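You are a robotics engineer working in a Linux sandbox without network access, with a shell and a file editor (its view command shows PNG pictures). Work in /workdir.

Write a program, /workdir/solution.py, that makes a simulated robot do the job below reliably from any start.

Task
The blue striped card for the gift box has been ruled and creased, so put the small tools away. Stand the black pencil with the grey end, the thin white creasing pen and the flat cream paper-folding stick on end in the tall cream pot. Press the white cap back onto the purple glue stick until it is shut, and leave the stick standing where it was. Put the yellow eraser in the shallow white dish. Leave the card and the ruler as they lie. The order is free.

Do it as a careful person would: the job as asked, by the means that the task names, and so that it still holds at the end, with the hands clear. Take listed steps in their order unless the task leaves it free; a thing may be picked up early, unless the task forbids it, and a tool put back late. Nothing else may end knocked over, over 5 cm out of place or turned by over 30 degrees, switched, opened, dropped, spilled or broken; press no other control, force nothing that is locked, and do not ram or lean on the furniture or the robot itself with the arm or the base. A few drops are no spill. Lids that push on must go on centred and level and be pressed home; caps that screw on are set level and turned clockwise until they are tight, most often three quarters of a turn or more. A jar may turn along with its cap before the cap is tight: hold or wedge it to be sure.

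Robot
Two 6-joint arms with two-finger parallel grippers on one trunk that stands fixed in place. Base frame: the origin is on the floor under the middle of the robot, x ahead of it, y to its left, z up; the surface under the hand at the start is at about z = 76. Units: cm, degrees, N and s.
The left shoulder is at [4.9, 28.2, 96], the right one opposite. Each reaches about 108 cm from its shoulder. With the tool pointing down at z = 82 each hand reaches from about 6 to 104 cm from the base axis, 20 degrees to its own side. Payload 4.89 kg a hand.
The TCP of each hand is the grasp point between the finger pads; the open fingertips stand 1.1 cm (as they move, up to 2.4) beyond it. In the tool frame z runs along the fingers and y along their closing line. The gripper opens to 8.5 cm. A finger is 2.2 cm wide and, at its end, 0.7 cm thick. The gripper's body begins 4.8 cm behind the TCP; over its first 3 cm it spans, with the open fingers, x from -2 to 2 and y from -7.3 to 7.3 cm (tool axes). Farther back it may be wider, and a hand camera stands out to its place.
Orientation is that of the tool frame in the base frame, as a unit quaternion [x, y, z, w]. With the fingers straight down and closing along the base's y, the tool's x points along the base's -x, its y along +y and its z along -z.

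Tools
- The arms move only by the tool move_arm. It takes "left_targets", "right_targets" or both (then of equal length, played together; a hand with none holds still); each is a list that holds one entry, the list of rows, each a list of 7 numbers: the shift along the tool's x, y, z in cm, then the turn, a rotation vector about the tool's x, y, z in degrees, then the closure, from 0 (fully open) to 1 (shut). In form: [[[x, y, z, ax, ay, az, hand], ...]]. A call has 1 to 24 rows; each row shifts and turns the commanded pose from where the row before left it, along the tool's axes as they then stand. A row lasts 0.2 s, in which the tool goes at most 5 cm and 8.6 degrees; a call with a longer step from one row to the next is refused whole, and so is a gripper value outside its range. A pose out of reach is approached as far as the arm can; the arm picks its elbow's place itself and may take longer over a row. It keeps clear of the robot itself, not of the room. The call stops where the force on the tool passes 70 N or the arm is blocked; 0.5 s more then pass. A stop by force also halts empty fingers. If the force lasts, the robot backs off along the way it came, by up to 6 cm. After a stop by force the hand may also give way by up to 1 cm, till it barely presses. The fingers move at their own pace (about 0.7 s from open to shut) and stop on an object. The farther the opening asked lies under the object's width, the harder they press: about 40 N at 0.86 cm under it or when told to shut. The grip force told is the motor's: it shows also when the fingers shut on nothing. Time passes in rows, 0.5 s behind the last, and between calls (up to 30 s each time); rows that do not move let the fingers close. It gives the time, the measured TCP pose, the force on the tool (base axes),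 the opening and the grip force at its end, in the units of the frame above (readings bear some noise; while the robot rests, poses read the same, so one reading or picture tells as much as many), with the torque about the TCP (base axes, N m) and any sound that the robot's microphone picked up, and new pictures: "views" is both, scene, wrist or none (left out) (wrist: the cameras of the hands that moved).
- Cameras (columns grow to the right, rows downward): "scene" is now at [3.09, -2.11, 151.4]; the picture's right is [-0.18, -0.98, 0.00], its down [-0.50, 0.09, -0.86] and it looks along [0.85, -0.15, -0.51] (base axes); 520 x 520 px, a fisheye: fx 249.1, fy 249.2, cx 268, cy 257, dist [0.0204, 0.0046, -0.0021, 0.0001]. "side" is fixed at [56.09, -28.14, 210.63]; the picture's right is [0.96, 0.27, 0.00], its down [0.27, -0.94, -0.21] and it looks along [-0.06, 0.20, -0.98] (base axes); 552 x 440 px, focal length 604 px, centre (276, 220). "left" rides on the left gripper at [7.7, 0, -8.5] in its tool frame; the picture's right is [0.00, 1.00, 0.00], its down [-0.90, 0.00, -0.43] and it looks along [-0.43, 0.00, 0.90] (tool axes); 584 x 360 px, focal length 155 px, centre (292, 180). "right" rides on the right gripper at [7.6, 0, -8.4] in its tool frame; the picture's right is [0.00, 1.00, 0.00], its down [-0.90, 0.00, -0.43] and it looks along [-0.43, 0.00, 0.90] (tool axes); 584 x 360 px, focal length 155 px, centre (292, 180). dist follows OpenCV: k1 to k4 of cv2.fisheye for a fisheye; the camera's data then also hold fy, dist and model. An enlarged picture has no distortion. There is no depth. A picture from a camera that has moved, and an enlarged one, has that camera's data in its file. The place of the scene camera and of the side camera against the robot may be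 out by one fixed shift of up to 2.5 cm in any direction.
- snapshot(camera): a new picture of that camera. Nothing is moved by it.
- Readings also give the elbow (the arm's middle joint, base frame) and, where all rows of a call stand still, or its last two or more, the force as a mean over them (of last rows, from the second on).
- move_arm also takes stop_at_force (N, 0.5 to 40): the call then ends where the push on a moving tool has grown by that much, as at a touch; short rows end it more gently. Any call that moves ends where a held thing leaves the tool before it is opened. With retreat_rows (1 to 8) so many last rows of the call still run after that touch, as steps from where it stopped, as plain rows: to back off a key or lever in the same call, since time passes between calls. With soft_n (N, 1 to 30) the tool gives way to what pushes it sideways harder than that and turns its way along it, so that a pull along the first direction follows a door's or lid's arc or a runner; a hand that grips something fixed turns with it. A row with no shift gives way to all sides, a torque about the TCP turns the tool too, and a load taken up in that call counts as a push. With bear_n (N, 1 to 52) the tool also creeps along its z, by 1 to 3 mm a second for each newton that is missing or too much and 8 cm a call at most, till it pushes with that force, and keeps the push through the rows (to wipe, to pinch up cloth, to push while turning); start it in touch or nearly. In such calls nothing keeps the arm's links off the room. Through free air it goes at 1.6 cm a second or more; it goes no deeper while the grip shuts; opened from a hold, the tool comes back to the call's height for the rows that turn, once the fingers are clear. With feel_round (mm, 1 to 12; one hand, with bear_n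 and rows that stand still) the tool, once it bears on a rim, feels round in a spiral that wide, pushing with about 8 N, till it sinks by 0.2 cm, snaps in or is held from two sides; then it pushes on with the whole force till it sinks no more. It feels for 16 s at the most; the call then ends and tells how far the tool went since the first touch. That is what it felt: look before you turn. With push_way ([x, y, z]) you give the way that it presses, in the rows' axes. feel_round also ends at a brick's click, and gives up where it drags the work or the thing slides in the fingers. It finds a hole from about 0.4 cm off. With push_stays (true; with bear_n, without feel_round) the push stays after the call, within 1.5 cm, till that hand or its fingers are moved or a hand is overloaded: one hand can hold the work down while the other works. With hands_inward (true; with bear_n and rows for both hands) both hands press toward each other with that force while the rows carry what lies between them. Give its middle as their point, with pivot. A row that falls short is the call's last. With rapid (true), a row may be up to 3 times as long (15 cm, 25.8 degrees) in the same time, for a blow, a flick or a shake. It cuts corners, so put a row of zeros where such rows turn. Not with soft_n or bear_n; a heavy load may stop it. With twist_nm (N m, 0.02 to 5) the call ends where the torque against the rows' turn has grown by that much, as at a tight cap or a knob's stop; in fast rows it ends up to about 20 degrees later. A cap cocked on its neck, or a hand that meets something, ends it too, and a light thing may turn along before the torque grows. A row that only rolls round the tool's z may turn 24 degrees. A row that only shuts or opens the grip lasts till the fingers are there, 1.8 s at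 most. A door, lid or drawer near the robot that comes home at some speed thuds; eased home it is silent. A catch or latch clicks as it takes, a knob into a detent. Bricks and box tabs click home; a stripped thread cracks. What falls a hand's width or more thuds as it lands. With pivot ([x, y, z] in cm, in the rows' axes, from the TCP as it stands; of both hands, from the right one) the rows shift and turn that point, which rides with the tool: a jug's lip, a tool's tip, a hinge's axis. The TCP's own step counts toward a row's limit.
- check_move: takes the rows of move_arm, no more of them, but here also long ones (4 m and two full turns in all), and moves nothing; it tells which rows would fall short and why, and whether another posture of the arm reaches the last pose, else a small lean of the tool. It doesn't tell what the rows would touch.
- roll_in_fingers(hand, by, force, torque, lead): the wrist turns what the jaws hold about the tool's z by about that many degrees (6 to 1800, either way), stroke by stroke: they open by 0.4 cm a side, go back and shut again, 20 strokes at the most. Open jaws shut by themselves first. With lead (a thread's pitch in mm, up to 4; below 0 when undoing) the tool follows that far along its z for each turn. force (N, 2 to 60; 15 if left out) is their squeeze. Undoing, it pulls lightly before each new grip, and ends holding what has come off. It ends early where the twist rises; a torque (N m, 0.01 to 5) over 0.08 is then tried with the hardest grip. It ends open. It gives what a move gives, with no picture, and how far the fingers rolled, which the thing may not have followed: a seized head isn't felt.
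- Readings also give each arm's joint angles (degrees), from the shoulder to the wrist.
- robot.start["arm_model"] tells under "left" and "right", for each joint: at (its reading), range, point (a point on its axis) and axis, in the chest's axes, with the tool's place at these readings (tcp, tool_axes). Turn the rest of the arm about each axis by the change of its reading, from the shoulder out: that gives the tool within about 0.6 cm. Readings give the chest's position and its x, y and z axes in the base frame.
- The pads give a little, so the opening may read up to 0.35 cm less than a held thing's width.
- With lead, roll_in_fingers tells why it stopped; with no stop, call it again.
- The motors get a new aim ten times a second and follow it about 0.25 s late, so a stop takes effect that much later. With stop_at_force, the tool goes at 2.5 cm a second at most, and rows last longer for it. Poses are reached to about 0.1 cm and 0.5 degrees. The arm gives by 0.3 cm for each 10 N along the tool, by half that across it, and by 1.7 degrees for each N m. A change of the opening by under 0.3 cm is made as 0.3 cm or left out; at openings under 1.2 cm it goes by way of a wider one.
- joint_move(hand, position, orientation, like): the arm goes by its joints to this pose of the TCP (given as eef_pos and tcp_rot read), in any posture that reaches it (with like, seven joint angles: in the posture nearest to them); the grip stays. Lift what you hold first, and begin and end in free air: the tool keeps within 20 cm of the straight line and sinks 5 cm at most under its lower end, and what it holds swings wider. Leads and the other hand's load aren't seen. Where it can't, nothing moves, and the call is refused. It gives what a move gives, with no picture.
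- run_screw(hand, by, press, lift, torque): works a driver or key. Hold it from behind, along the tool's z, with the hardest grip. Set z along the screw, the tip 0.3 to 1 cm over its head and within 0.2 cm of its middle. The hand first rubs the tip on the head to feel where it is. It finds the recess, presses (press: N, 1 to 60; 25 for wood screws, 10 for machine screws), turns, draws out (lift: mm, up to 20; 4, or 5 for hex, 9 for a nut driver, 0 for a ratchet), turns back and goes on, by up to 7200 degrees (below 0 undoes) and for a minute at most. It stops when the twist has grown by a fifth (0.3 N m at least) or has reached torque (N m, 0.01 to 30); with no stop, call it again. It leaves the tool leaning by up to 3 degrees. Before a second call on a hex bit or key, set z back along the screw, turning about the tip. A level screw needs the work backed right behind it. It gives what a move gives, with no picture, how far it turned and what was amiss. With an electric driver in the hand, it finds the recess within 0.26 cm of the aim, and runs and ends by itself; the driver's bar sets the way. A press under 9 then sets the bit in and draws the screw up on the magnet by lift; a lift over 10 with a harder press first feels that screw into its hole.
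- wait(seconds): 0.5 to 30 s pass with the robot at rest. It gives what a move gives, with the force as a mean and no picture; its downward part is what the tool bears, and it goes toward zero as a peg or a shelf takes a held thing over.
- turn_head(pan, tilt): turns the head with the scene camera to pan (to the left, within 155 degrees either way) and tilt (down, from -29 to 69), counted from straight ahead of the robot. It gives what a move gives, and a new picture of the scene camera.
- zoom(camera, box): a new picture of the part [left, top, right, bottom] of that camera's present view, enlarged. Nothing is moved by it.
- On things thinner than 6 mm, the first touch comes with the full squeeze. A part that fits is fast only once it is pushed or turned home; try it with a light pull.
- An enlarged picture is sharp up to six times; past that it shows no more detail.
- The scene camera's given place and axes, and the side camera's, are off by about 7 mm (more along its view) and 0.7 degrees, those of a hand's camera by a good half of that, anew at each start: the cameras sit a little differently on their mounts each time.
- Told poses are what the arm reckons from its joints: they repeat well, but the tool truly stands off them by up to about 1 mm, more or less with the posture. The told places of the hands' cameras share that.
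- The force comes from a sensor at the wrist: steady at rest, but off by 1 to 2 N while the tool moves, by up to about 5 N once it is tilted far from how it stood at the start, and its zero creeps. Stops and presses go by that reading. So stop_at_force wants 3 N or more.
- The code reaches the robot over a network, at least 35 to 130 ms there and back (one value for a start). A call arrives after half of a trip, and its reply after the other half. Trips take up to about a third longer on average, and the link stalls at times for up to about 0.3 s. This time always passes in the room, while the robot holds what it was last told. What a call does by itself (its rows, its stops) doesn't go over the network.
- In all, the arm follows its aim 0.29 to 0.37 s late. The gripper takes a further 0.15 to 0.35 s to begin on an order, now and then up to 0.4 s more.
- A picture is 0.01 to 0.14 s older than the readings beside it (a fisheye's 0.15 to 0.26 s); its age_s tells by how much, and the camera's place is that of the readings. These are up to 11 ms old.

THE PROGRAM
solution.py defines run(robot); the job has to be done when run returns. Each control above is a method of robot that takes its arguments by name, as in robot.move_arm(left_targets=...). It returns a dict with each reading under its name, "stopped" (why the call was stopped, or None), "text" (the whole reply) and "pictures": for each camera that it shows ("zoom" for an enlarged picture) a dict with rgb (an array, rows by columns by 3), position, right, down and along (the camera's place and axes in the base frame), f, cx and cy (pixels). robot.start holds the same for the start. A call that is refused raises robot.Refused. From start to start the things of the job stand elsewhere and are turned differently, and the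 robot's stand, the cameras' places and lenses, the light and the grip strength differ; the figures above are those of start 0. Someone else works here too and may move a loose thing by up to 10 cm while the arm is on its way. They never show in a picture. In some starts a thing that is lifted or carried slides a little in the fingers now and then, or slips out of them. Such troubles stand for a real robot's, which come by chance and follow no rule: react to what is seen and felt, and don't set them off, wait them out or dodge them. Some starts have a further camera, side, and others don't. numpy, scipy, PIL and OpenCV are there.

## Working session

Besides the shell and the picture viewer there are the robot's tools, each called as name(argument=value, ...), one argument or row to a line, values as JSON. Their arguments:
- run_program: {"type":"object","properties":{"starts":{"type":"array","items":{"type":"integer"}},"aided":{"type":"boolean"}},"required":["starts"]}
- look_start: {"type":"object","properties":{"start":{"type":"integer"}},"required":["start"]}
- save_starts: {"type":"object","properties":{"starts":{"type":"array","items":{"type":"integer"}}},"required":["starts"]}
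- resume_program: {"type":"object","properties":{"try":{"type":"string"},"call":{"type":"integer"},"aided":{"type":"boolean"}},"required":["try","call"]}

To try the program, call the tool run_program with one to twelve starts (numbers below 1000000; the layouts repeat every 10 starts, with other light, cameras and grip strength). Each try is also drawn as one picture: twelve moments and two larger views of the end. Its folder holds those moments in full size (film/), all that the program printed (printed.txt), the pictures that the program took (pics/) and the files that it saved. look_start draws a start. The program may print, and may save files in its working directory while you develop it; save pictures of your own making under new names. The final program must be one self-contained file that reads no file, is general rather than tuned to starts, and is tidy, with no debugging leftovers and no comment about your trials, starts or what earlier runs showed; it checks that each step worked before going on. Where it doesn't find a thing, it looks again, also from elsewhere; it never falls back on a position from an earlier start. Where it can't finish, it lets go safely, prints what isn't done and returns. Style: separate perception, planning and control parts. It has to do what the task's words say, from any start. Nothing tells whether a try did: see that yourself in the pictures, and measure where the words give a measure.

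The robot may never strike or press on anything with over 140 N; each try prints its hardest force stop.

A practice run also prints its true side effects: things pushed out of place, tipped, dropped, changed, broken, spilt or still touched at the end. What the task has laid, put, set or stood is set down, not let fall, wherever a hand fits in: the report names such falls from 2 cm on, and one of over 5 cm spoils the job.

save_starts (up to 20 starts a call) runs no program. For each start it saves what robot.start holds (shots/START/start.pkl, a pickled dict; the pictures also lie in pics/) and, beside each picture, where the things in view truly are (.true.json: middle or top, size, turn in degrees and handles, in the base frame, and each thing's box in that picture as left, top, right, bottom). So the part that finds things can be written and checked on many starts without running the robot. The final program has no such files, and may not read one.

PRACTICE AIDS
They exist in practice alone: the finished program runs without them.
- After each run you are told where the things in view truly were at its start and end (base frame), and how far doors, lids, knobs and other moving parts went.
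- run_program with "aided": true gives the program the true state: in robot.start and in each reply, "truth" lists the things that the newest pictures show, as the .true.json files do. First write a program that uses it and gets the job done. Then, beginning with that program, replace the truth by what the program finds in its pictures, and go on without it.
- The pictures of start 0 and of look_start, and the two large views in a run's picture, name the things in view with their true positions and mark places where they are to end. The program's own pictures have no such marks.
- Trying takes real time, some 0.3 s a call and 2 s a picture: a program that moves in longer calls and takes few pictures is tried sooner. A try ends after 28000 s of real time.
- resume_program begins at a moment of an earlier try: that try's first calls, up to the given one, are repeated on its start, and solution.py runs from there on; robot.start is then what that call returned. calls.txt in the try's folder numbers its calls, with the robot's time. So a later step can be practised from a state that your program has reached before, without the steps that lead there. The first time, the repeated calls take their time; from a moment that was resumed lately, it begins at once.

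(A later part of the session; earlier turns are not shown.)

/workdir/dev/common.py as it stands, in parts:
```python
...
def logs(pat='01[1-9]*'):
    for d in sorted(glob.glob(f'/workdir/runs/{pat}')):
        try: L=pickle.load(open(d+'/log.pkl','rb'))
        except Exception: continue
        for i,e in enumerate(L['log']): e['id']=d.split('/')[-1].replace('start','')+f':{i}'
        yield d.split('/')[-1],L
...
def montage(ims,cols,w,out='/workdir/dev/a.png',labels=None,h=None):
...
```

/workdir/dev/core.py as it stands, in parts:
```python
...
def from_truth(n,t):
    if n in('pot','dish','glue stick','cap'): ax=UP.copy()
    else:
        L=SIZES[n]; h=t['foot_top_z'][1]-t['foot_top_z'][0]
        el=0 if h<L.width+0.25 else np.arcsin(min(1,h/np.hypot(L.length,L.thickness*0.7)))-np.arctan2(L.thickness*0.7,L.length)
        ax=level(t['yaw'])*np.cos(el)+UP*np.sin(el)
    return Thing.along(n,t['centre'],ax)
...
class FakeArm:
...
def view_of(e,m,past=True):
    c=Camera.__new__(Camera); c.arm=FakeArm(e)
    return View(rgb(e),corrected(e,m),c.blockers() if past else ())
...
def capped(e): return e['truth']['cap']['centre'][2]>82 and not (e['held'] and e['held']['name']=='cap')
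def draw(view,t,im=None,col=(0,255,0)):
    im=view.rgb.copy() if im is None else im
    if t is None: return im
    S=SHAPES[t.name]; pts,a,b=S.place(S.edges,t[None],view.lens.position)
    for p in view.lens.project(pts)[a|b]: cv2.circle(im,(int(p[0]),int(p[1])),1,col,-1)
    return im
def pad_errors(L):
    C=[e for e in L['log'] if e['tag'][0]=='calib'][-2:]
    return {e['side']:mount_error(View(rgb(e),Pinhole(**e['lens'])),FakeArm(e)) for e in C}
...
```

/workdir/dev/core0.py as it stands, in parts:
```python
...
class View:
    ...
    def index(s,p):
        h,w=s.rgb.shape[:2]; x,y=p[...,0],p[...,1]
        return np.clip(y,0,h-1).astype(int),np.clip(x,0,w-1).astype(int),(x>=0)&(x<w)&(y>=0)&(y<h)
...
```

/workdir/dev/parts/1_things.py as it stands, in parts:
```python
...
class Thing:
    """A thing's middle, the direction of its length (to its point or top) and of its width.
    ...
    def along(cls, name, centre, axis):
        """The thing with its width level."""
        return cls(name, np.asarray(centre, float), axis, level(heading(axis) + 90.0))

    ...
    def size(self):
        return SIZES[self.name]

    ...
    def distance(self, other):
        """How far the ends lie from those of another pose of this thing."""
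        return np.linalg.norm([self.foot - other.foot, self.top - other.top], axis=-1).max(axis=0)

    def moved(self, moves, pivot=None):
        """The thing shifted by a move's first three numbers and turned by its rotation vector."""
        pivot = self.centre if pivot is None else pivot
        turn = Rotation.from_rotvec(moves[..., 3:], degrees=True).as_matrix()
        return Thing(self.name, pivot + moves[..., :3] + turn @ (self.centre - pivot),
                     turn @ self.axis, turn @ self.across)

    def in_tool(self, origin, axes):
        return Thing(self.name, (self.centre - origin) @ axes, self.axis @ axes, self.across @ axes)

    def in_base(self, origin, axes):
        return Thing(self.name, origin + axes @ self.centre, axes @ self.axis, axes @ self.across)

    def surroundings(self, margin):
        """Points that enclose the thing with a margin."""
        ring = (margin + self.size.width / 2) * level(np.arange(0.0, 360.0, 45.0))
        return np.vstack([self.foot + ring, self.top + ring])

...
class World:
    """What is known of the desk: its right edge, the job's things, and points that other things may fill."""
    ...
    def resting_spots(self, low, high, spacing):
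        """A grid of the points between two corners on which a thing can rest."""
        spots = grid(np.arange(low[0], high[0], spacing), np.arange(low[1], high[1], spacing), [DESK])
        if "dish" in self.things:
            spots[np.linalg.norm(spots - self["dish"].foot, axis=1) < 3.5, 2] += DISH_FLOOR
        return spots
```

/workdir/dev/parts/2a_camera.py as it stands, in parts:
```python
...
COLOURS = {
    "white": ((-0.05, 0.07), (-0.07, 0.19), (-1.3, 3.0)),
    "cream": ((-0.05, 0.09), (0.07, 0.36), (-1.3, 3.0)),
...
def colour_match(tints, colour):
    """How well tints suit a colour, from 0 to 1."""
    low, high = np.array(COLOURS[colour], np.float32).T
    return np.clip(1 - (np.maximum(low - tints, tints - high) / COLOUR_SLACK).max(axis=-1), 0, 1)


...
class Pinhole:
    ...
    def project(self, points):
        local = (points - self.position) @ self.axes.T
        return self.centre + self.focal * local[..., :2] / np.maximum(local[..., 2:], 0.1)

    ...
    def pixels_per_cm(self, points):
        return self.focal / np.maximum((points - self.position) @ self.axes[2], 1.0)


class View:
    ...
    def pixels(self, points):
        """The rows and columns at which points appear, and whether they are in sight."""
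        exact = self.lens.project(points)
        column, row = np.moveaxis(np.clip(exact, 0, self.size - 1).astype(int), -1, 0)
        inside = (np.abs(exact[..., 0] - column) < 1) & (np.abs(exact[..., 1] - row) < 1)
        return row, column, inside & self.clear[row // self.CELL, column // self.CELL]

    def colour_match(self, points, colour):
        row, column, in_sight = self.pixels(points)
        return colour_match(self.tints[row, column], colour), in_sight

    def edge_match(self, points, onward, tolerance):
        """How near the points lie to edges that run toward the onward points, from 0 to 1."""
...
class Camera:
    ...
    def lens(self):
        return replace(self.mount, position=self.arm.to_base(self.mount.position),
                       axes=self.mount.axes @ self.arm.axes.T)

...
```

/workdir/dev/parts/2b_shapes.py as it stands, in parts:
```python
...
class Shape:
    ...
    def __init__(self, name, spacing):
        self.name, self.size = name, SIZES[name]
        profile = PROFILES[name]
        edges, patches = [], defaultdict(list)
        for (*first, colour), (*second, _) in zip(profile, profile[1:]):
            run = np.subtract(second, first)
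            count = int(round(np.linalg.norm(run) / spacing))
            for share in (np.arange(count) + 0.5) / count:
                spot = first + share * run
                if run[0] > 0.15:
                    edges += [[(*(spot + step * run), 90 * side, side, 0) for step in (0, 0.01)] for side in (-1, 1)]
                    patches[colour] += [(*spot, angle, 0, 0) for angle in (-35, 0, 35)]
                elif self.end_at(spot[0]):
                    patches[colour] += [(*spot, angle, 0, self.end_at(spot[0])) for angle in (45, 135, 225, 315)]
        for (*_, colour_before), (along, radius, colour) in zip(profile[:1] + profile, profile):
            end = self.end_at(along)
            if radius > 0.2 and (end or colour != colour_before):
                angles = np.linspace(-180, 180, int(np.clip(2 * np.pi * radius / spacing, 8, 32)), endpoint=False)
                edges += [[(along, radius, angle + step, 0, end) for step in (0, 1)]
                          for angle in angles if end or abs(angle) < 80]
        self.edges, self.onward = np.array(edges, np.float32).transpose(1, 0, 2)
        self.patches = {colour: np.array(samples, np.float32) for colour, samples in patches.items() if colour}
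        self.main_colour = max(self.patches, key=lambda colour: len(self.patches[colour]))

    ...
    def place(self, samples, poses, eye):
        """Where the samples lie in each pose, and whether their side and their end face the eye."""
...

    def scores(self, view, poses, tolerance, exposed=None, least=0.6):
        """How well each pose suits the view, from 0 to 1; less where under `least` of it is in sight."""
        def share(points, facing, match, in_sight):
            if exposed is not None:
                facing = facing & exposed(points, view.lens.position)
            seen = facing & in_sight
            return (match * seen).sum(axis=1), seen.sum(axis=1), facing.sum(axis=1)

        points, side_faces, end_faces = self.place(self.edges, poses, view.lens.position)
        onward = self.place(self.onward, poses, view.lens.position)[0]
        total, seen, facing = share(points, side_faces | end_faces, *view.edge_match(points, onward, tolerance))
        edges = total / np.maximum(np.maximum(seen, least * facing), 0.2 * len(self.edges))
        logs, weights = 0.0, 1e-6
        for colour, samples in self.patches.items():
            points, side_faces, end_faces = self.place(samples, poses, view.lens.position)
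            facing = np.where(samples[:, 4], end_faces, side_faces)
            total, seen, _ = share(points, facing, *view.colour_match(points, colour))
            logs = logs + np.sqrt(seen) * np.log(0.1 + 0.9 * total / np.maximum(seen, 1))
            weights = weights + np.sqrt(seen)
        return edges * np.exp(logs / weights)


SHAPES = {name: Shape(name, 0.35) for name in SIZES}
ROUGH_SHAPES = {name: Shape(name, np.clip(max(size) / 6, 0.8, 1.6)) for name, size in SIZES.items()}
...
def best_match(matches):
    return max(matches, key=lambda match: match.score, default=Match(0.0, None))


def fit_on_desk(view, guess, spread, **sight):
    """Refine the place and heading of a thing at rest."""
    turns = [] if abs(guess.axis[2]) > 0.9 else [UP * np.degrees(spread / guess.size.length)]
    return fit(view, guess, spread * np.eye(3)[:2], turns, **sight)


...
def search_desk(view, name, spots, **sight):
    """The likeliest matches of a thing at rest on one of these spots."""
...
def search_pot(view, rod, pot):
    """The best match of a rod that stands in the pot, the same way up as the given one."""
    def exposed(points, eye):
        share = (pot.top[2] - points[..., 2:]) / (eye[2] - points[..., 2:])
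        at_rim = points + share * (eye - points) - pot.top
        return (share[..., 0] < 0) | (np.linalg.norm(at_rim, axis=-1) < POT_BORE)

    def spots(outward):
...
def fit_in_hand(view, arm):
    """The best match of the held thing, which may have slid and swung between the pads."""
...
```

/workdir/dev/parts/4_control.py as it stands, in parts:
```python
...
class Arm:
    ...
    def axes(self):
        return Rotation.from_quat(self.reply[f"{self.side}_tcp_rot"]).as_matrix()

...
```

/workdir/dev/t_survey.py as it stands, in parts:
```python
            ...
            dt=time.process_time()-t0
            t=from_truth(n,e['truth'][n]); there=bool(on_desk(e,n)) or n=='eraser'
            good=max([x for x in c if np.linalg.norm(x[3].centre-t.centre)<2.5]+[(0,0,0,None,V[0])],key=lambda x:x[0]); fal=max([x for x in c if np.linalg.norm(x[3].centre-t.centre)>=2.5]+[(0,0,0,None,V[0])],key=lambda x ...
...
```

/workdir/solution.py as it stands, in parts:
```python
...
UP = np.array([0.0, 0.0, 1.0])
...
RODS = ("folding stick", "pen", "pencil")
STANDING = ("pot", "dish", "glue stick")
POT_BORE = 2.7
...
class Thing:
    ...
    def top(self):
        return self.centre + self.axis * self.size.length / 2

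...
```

```bash
cd /workdir/dev; sed -i "s/there=bool(on_desk(e,n)) or n=='eraser'/there=e['truth'][n]['foot_top_z'][0]<76.15 or n=='eraser'/" t_survey.py
cat > t_check.py <<'E'
from core import *
R=defaultdict(list); bad=[]
for run,L in logs(sys.argv[1]):
    m=pad_errors(L)
    for k,e in enumerate(L['log']):
        if e['tag'][0] not in('check','measure'): continue
        n=e['tag'][1]
        if e['truth'][n]['foot_top_z'][0]>76.15 and n!='eraser' or e['tag'][0]=='check' and n in STANDING and k%2: continue
        v=view_of(e,m[e['side']]); t=from_truth(n,e['truth'][n]); kw={}
        if n=='glue stick' and capped(e): kw['exposed']=lambda p,eye:p[...,2]<DESK+5.7
        W=World(things={'dish':from_truth('dish',e['truth']['dish'])} if n not in STANDING else {}); r=12 if e['tag'][0]=='check' else 2.5
        t0=time.process_time()
        loc=fit_on_desk(v,t.moved(np.r_[RANDOM.normal(0,.3,2),0,0,0,0]),0.5,**kw)
        c=search_desk(v,n,W.resting_spots(t.centre-r,t.centre+r,GRID),**kw); dt=time.process_time()-t0
        good=best_match(x for x in c if np.linalg.norm(x.thing.centre-t.centre)<2); fal=best_match(x for x in c if np.linalg.norm(x.thing.centre-t.centre)>=2)
        vis=v.pixels(t.surroundings(0))[2].mean(); dist=np.linalg.norm(v.lens.position-t.centre); b=best_match([loc,good]); d=b.thing.distance(t)
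        R[e['tag'][0],n].append((vis,loc.score,good.score,fal.score,d/dist,d,dt))
        for x,ok,ce in ((b,vis>0.7 and b.score<0.4 or b.score>0.4 and d/dist>0.03,t.centre),(fal,fal.score>max(0.45,loc.score),fal.thing and fal.thing.centre)):
            if ok:
                im=draw(v,x.thing); w=int(np.clip(v.lens.pixels_per_cm(ce)*max(t.size)*0.7,50,179)); px,py=np.clip(v.lens.project(ce),w,v.size-w).astype(int); bad.append((im[py-w:py+w,px-w:px+w],f"{e['id'][4:]} {n[:4]} {'T' if x is b else 'F'} {x.score:.2f} d{d:.1f}"))
for n,r in sorted(R.items()):
    r=np.array(r,float); ok=r[:,0]>0.7; q=lambda a,p=(0,10,50):np.percentile(a,p).round(2); fo=r[:,1:3].max(1)>0.4
    print(n,len(r),ok.sum(),'local',q(r[ok,1]),'search',q(r[ok,2]),'false',np.sort(r[:,3])[-3:].round(2),'err%',q(100*r[fo,4],(50,100)),'err',q(r[fo,5],(50,100)),'t',r[:,6].mean().round(2))
if bad: montage([b[0] for b in bad[:42]],7,210,labels=[b[1] for b in bad[:42]],out='b.png')
E
export OMP_NUM_THREADS=1 OPENBLAS_NUM_THREADS=1; python t_survey.py '01[12]*' | tail -n +6 > /tmp/s.txt & python t_check.py '01[12]*'; wait; cat /tmp/s.txt
```

```text
('check', 'cap') 40 40 local [0.12 0.32 0.71] search [0.   0.32 0.71] false [0.61 0.64 0.65] err% [0.47 1.28] err [0.15 0.64] t 0.39
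('check', 'dish') 93 76 local [0.08 0.36 0.67] search [0.   0.34 0.68] false [0.38 0.52 0.55] err% [0.66 4.15] err [0.35 2.18] t 0.12
('check', 'eraser') 32 32 local [0.56 0.6  0.75] search [0.55 0.61 0.75] false [0.43 0.54 0.61] err% [0.47 7.59] err [0.17 1.37] t 0.3
('check', 'folding stick') 40 40 local [0.16 0.62 0.79] search [0.13 0.62 0.79] false [0.54 0.6  0.62] err% [ 0.84 16.8 ] err [ 0.28 14.64] t 0.45
('check', 'glue stick') 79 69 local [0.02 0.18 0.72] search [0.   0.17 0.73] false [0.28 0.29 0.39] err% [0.6  2.15] err [0.2  1.13] t 0.15
('check', 'pen') 40 40 local [0.14 0.38 0.79] search [0.   0.36 0.8 ] false [0.59 0.59 0.6 ] err% [0.8  1.63] err [0.26 0.85] t 0.3
('check', 'pencil') 36 36 local [0.18 0.61 0.79] search [0.16 0.62 0.79] false [0.63 0.64 0.67] err% [0.68 1.37] err [0.22 0.64] t 0.32
('check', 'pot') 148 125 local [0.02 0.38 0.67] search [0.   0.38 0.67] false [0.53 0.54 0.7 ] err% [0.52 3.72] err [0.29 0.83] t 0.19
('measure', 'cap') 10 10 local [0.76 0.77 0.83] search [0.76 0.79 0.83] false [0.   0.   0.04] err% [0.53 1.12] err [0.09 0.18] t 0.23
('measure', 'dish') 7 7 local [0.58 0.63 0.68] search [0.53 0.58 0.64] false [0.   0.14 0.16] err% [0.54 0.81] err [0.14 0.23] t 0.1
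('measure', 'eraser') 14 14 local [0.74 0.75 0.79] search [0.47 0.56 0.78] false [0.   0.   0.22] err% [0.54 0.86] err [0.1  0.25] t 0.25
('measure', 'folding stick') 10 10 local [0.8  0.84 0.88] search [0.8  0.84 0.88] false [0.55 0.55 0.57] err% [1.33 1.88] err [0.22 0.31] t 0.27
('measure', 'glue stick') 20 20 local [0.73 0.78 0.84] search [0.74 0.78 0.84] false [0.02 0.03 0.07] err% [0.44 0.75] err [0.08 0.13] t 0.13
('measure', 'pen') 10 10 local [0.79 0.83 0.89] search [0.79 0.84 0.89] false [0.65 0.7  0.8 ] err% [0.96 1.61] err [0.16 0.27] t 0.2
('measure', 'pencil') 9 9 local [0.69 0.7  0.8 ] search [0.7  0.72 0.79] false [0.59 0.6  0.64] err% [0.92 1.94] err [0.16 0.33] t 0.25
('measure', 'pot') 61 61 local [0.51 0.6  0.67] search [0.52 0.6  0.67] false [0.2  0.2  0.22] err% [0.39 0.7 ] err [0.1  0.17] t 0.16
cap true [0.64 0.69 0.71 0.71 0.73 0.73 0.75 0.76 0.76 0.78] false [0.47 0.47 0.5  0.5 ] err [0.39 0.61] t 3.19
glue stick true [0.59 0.63 0.64 0.66 0.68 0.68 0.69 0.7  0.72 0.72 0.72 0.72 0.72 0.72
 0.73 0.76 0.77 0.78 0.79 0.81] false [0.11 0.11 0.12 0.13] err [0.35 0.69] t 0.86
pot true [0.51 0.57 0.62 0.63 0.67 0.7  0.71 0.72 0.73 0.73 0.73 0.75 0.78 0.8
 0.81 0.83 0.86 0.86 0.87 0.87] false [0.27 0.28 0.29 0.31] err [0.31 0.42] t 0.93
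dish true [0.6  0.64 0.67 0.67 0.67 0.68 0.71 0.71 0.71 0.73 0.73 0.73 0.73 0.76
 0.76 0.77 0.77 0.79 0.8  0.8 ] false [0.27 0.31 0.36 0.37] err [0.49 1.29] t 0.62
```

View /workdir/dev/a.png

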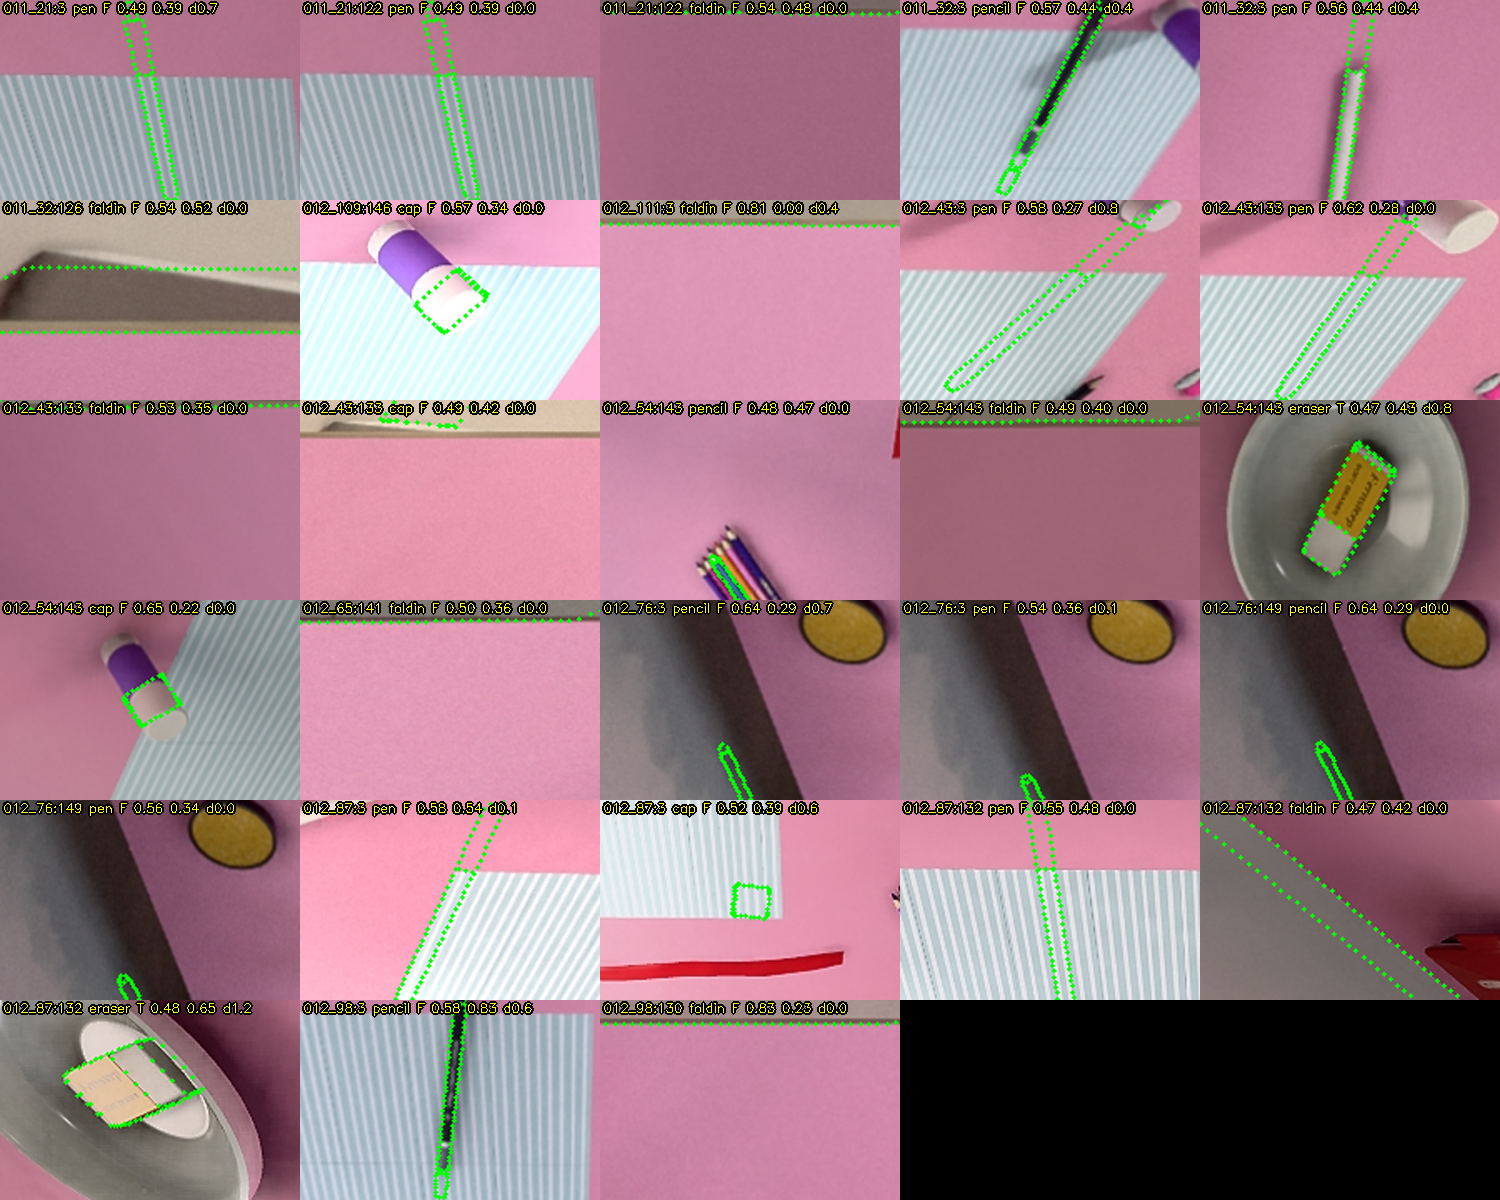

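View /workdir/dev/b.png

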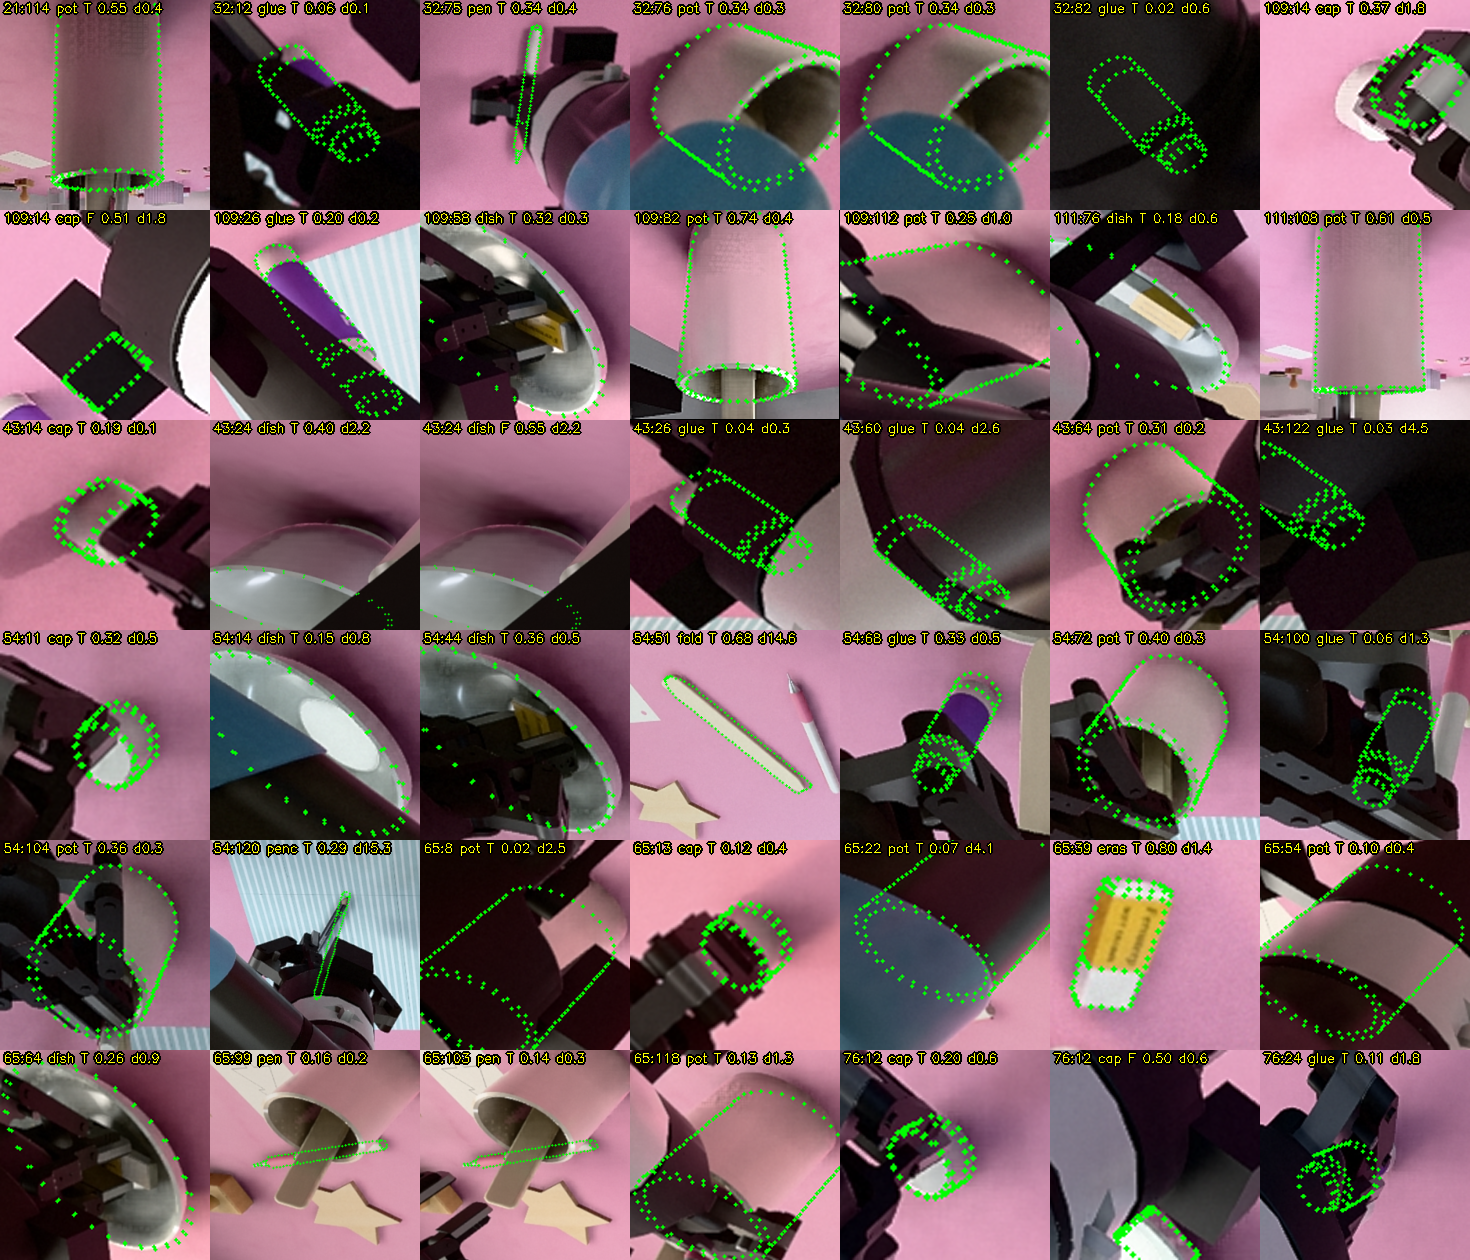

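```bash
cd /workdir/dev; python - <<'E'
s=open('parts/2a_camera.py').read()
s=s.replace("(-1.3, 3.0)","(-0.8, 3.0)")
open('parts/2a_camera.py','w').write(s)
s=open('parts/2b_shapes.py').read()
a=s.index('    def scores(self, view'); b=s.index('SHAPES = {')
s=s[:a]+'''    def edge_scores(self, view, poses, tolerance, exposed, least):
        points, side_faces, end_faces = self.place(self.edges, poses, view.lens.position)
        match, in_sight = view.edge_match(points, self.place(self.onward, poses, view.lens.position)[0], tolerance)
        facing = (side_faces | end_faces) & exposed(points)
        seen = (facing & in_sight).astype(np.float32)
        expected = np.maximum(np.maximum(seen.sum(axis=1), least * facing.sum(axis=1)), 0.2 * len(self.edges))
        weakest_stretch = (((match * seen) @ self.stretches + 1) / (seen @ self.stretches + 1)).min(axis=1)
        return (match * seen).sum(axis=1) / expected * np.minimum(0.6 + weakest_stretch, 1.0)

    def colour_scores(self, view, poses, exposed):
        logs, weights = 0.0, 1e-6
        for colour, samples in self.patches.items():
            points, side_faces, end_faces = self.place(samples, poses, view.lens.position)
            match, in_sight = view.colour_match(points, colour)
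            seen = np.where(samples[:, 4], end_faces, side_faces) & exposed(points) & in_sight
            count = seen.sum(axis=1)
            logs = logs + np.sqrt(count) * np.log(0.1 + 0.9 * (match * seen).sum(axis=1) / np.maximum(count, 1))
            weights = weights + np.sqrt(count)
        return np.exp(logs / weights)

    def scores(self, view, poses, tolerance, exposed=lambda points: True, least=0.6):
        """How well each pose suits the view, from 0 to 1.

        Only points that are exposed count, and the score falls where under `least` of these is in sight.
        """
        return self.edge_scores(view, poses, tolerance, exposed, least) * self.colour_scores(view, poses, exposed)


'''+s[b:]
s=s.replace('''        self.patches = {colour: np.array''','''        thirds = np.digitize(self.edges[:, 0] / self.size.length, [-1 / 6, 1 / 6])
        self.stretches = np.eye(3, dtype=np.float32)[thirds * (name in RODS)]
        self.patches = {colour: np.array''')
s=s.replace('''    def exposed(points, eye):
        share = (pot.top[2] - points[..., 2:]) / (eye[2] - points[..., 2:])
        at_rim = points + share * (eye - points) - pot.top
        return (share[..., 0] < 0) | (np.linalg.norm(at_rim, axis=-1) < POT_BORE)
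''','''    def exposed(points):
        to_eye, depth = view.lens.position - points, pot.top[2] - points[..., 2:]
        at_rim = points + to_eye * depth / np.maximum(to_eye[..., 2:], 0.1) - pot.top
        return (depth[..., 0] < 0) | (np.linalg.norm(at_rim, axis=-1) < POT_BORE)
''')
open('parts/2b_shapes.py','w').write(s)
E
sed -i 's/lambda p,eye:/lambda p:/' t_survey.py t_check.py
cat > t_held.py <<'E'
from core import *
R=defaultdict(list); bad=[]
for run,L in logs(sys.argv[1]):
    m=pad_errors(L)
    for k,e in enumerate(L['log']):
        if e['tag'][0]!='held': continue
        n=e['tag'][1]; v=view_of(e,m[e['side']],False); a=FakeArm(e); t0=time.process_time()
        a.to_base=lambda p,a=a: a.position+np.array(p)@a.axes.T
        sc,t=fit_in_hand(v,a); h=t.in_tool(a.position,a.axes); err=(t.centre-e['truth'][n]['centre'])@a.axes
        ang=np.degrees(np.cross(a.held.axis,h.axis)[1])
        R[n].append((sc,*err,*(h.centre-a.held.centre),ang,time.process_time()-t0))
        if sc<0.4 or np.abs(err).max()>0.35 or n=='cap' and len(R[n])%5==0: bad.append((draw(v,t),f"{e['id'][4:]} {n[:4]} {sc:.2f} {err.round(1)} {ang:.0f}"))
for n,r in R.items():
    r=np.array(r); print(n,len(r),'score',np.percentile(r[:,0],(0,10,50)).round(2),'t',r[:,-1].mean().round(2)); print('  mean',r[:,1:8].mean(0).round(2),'\n  sd  ',r[:,1:8].std(0).round(2),'\n  max ',np.abs(r[:,1:8]).max(0).round(2))
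if bad: montage([b[0] for b in bad[:20]],4,370,labels=[b[1] for b in bad[:20]])
E
cat > t_pot.py <<'E'
from core import *
R=defaultdict(list); bad=[]
for run,L in logs(sys.argv[1]):
    m=pad_errors(L); up={}
    for k,e in enumerate(L['log']):
        if e['tag'][0]=='held': up[e['tag'][1]]=Thing(**e['held']).in_base(*e['tool'][:2])
        if e['tag']!=('contents',True): continue
        v=view_of(e,m[e['side']]); kind='above' if e['tool'][1][2,2]<-0.9 else 'side'
        pot=from_truth('pot',e['truth']['pot']); p=fit_on_desk(v,pot,0.2).thing if kind=='above' else pot
        for n in RODS:
            T=e['truth'][n]; inside=T['centre'][2]>80; t0=time.process_time()
            sc,t=search_pot(v,up[n] if inside else Thing.along(n,UP,-UP),p); d=np.linalg.norm(t.centre-p.centre+pot.centre-T['centre'])
            R[kind,n,inside].append((sc,d,time.process_time()-t0))
            if kind=='above' and (inside and (d>0.5 or sc<0.35) or not inside and sc>0.45): bad.append((draw(v,t)[:,112:472],f"{e['id'][4:]} {n[:4]} {inside} {sc:.2f} {d:.1f}"))
for n,r in sorted(R.items()):
    r=np.array(r); print(n,len(r),'score',np.percentile(r[:,0],(0,10,50,90,100)).round(2),'err',np.percentile(r[:,1],(50,90,100)).round(2) if n[2] else '','t',r[:,-1].mean().round(2))
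if bad: montage([b[0] for b in bad[:24]],6,250,labels=[b[1] for b in bad[:24]],out='b.png')
E
export OMP_NUM_THREADS=1 OPENBLAS_NUM_THREADS=1; python t_held.py '01[12]*' > /tmp/s.txt 2>&1 & python t_pot.py '01[12]*'; wait; cat /tmp/s.txt
```

```text
('above', 'folding stick', False) 10 score [0.66 0.66 0.69 0.75 0.79] err  t 0.87
('above', 'folding stick', True) 51 score [0.52 0.57 0.66 0.75 0.81] err [1.83 3.15 3.55] t 0.84
('above', 'pen', False) 30 score [0.25 0.32 0.49 0.6  0.7 ] err  t 0.69
('above', 'pen', True) 31 score [0.24 0.35 0.56 0.65 0.74] err [0.48 4.27 4.54] t 0.7
('above', 'pencil', False) 52 score [0.18 0.29 0.55 0.66 0.77] err  t 0.88
('above', 'pencil', True) 9 score [0.54 0.54 0.64 0.76 0.85] err [3.06 3.99 4.44] t 0.87
('side', 'folding stick', True) 29 score [0.66 0.72 0.82 0.87 0.91] err [0.24 0.49 3.12] t 0.87
('side', 'pen', False) 10 score [0.13 0.25 0.4  0.49 0.51] err  t 0.71
('side', 'pen', True) 19 score [0.72 0.78 0.85 0.92 0.93] err [0.26 0.87 1.07] t 0.7
('side', 'pencil', False) 20 score [0.07 0.09 0.18 0.28 0.33] err  t 0.87
('side', 'pencil', True) 9 score [0.25 0.45 0.71 0.82 0.9 ] err [0.22 0.54 0.55] t 0.86
cap 20 score [0.54 0.75 0.78] t 0.39
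  mean [-0.1   0.03  0.11 -0.1   0.02  0.04  0.5 ] 
  sd   [0.07 0.05 0.05 0.08 0.07 0.04 0.97] 
  max  [0.21 0.11 0.21 0.25 0.12 0.15 4.43]
folding stick 30 score [0.4  0.47 0.67] t 0.49
  mean [-2.270e+00  0.000e+00 -8.000e-02 -2.290e+00  1.000e-02 -6.000e-02
 -1.085e+01] 
  sd   [ 3.58  0.1   1.55  3.59  0.1   1.55 28.55] 
  max  [ 9.88  0.26  5.46  9.86  0.23  5.5  56.41]
pen 30 score [0.42 0.52 0.65] t 0.42
  mean [-0.94  0.   -1.56 -0.95  0.05 -1.53 11.8 ] 
  sd   [ 2.08  0.15  2.48  2.07  0.11  2.49 28.81] 
  max  [ 9.36  0.26  6.35  9.39  0.29  6.26 57.1 ]
pencil 27 score [0.49 0.5  0.6 ] t 0.5
  mean [-2.11 -0.   -0.36 -2.11  0.01 -0.33 -7.81] 
  sd   [ 2.74  0.09  2.44  2.73  0.08  2.44 35.73] 
  max  [ 8.9   0.2   6.8   8.83  0.22  6.74 57.06]
eraser 14 score [0.57 0.58 0.7 ] t 0.33
  mean [-7.00e-01  3.00e-02  1.50e-01 -7.10e-01  1.00e-02  1.00e-01  1.74e+01] 
  sd   [ 0.89  0.08  0.73  0.88  0.07  0.73 22.94] 
  max  [ 2.58  0.2   1.63  2.59  0.13  1.59 48.58]
```

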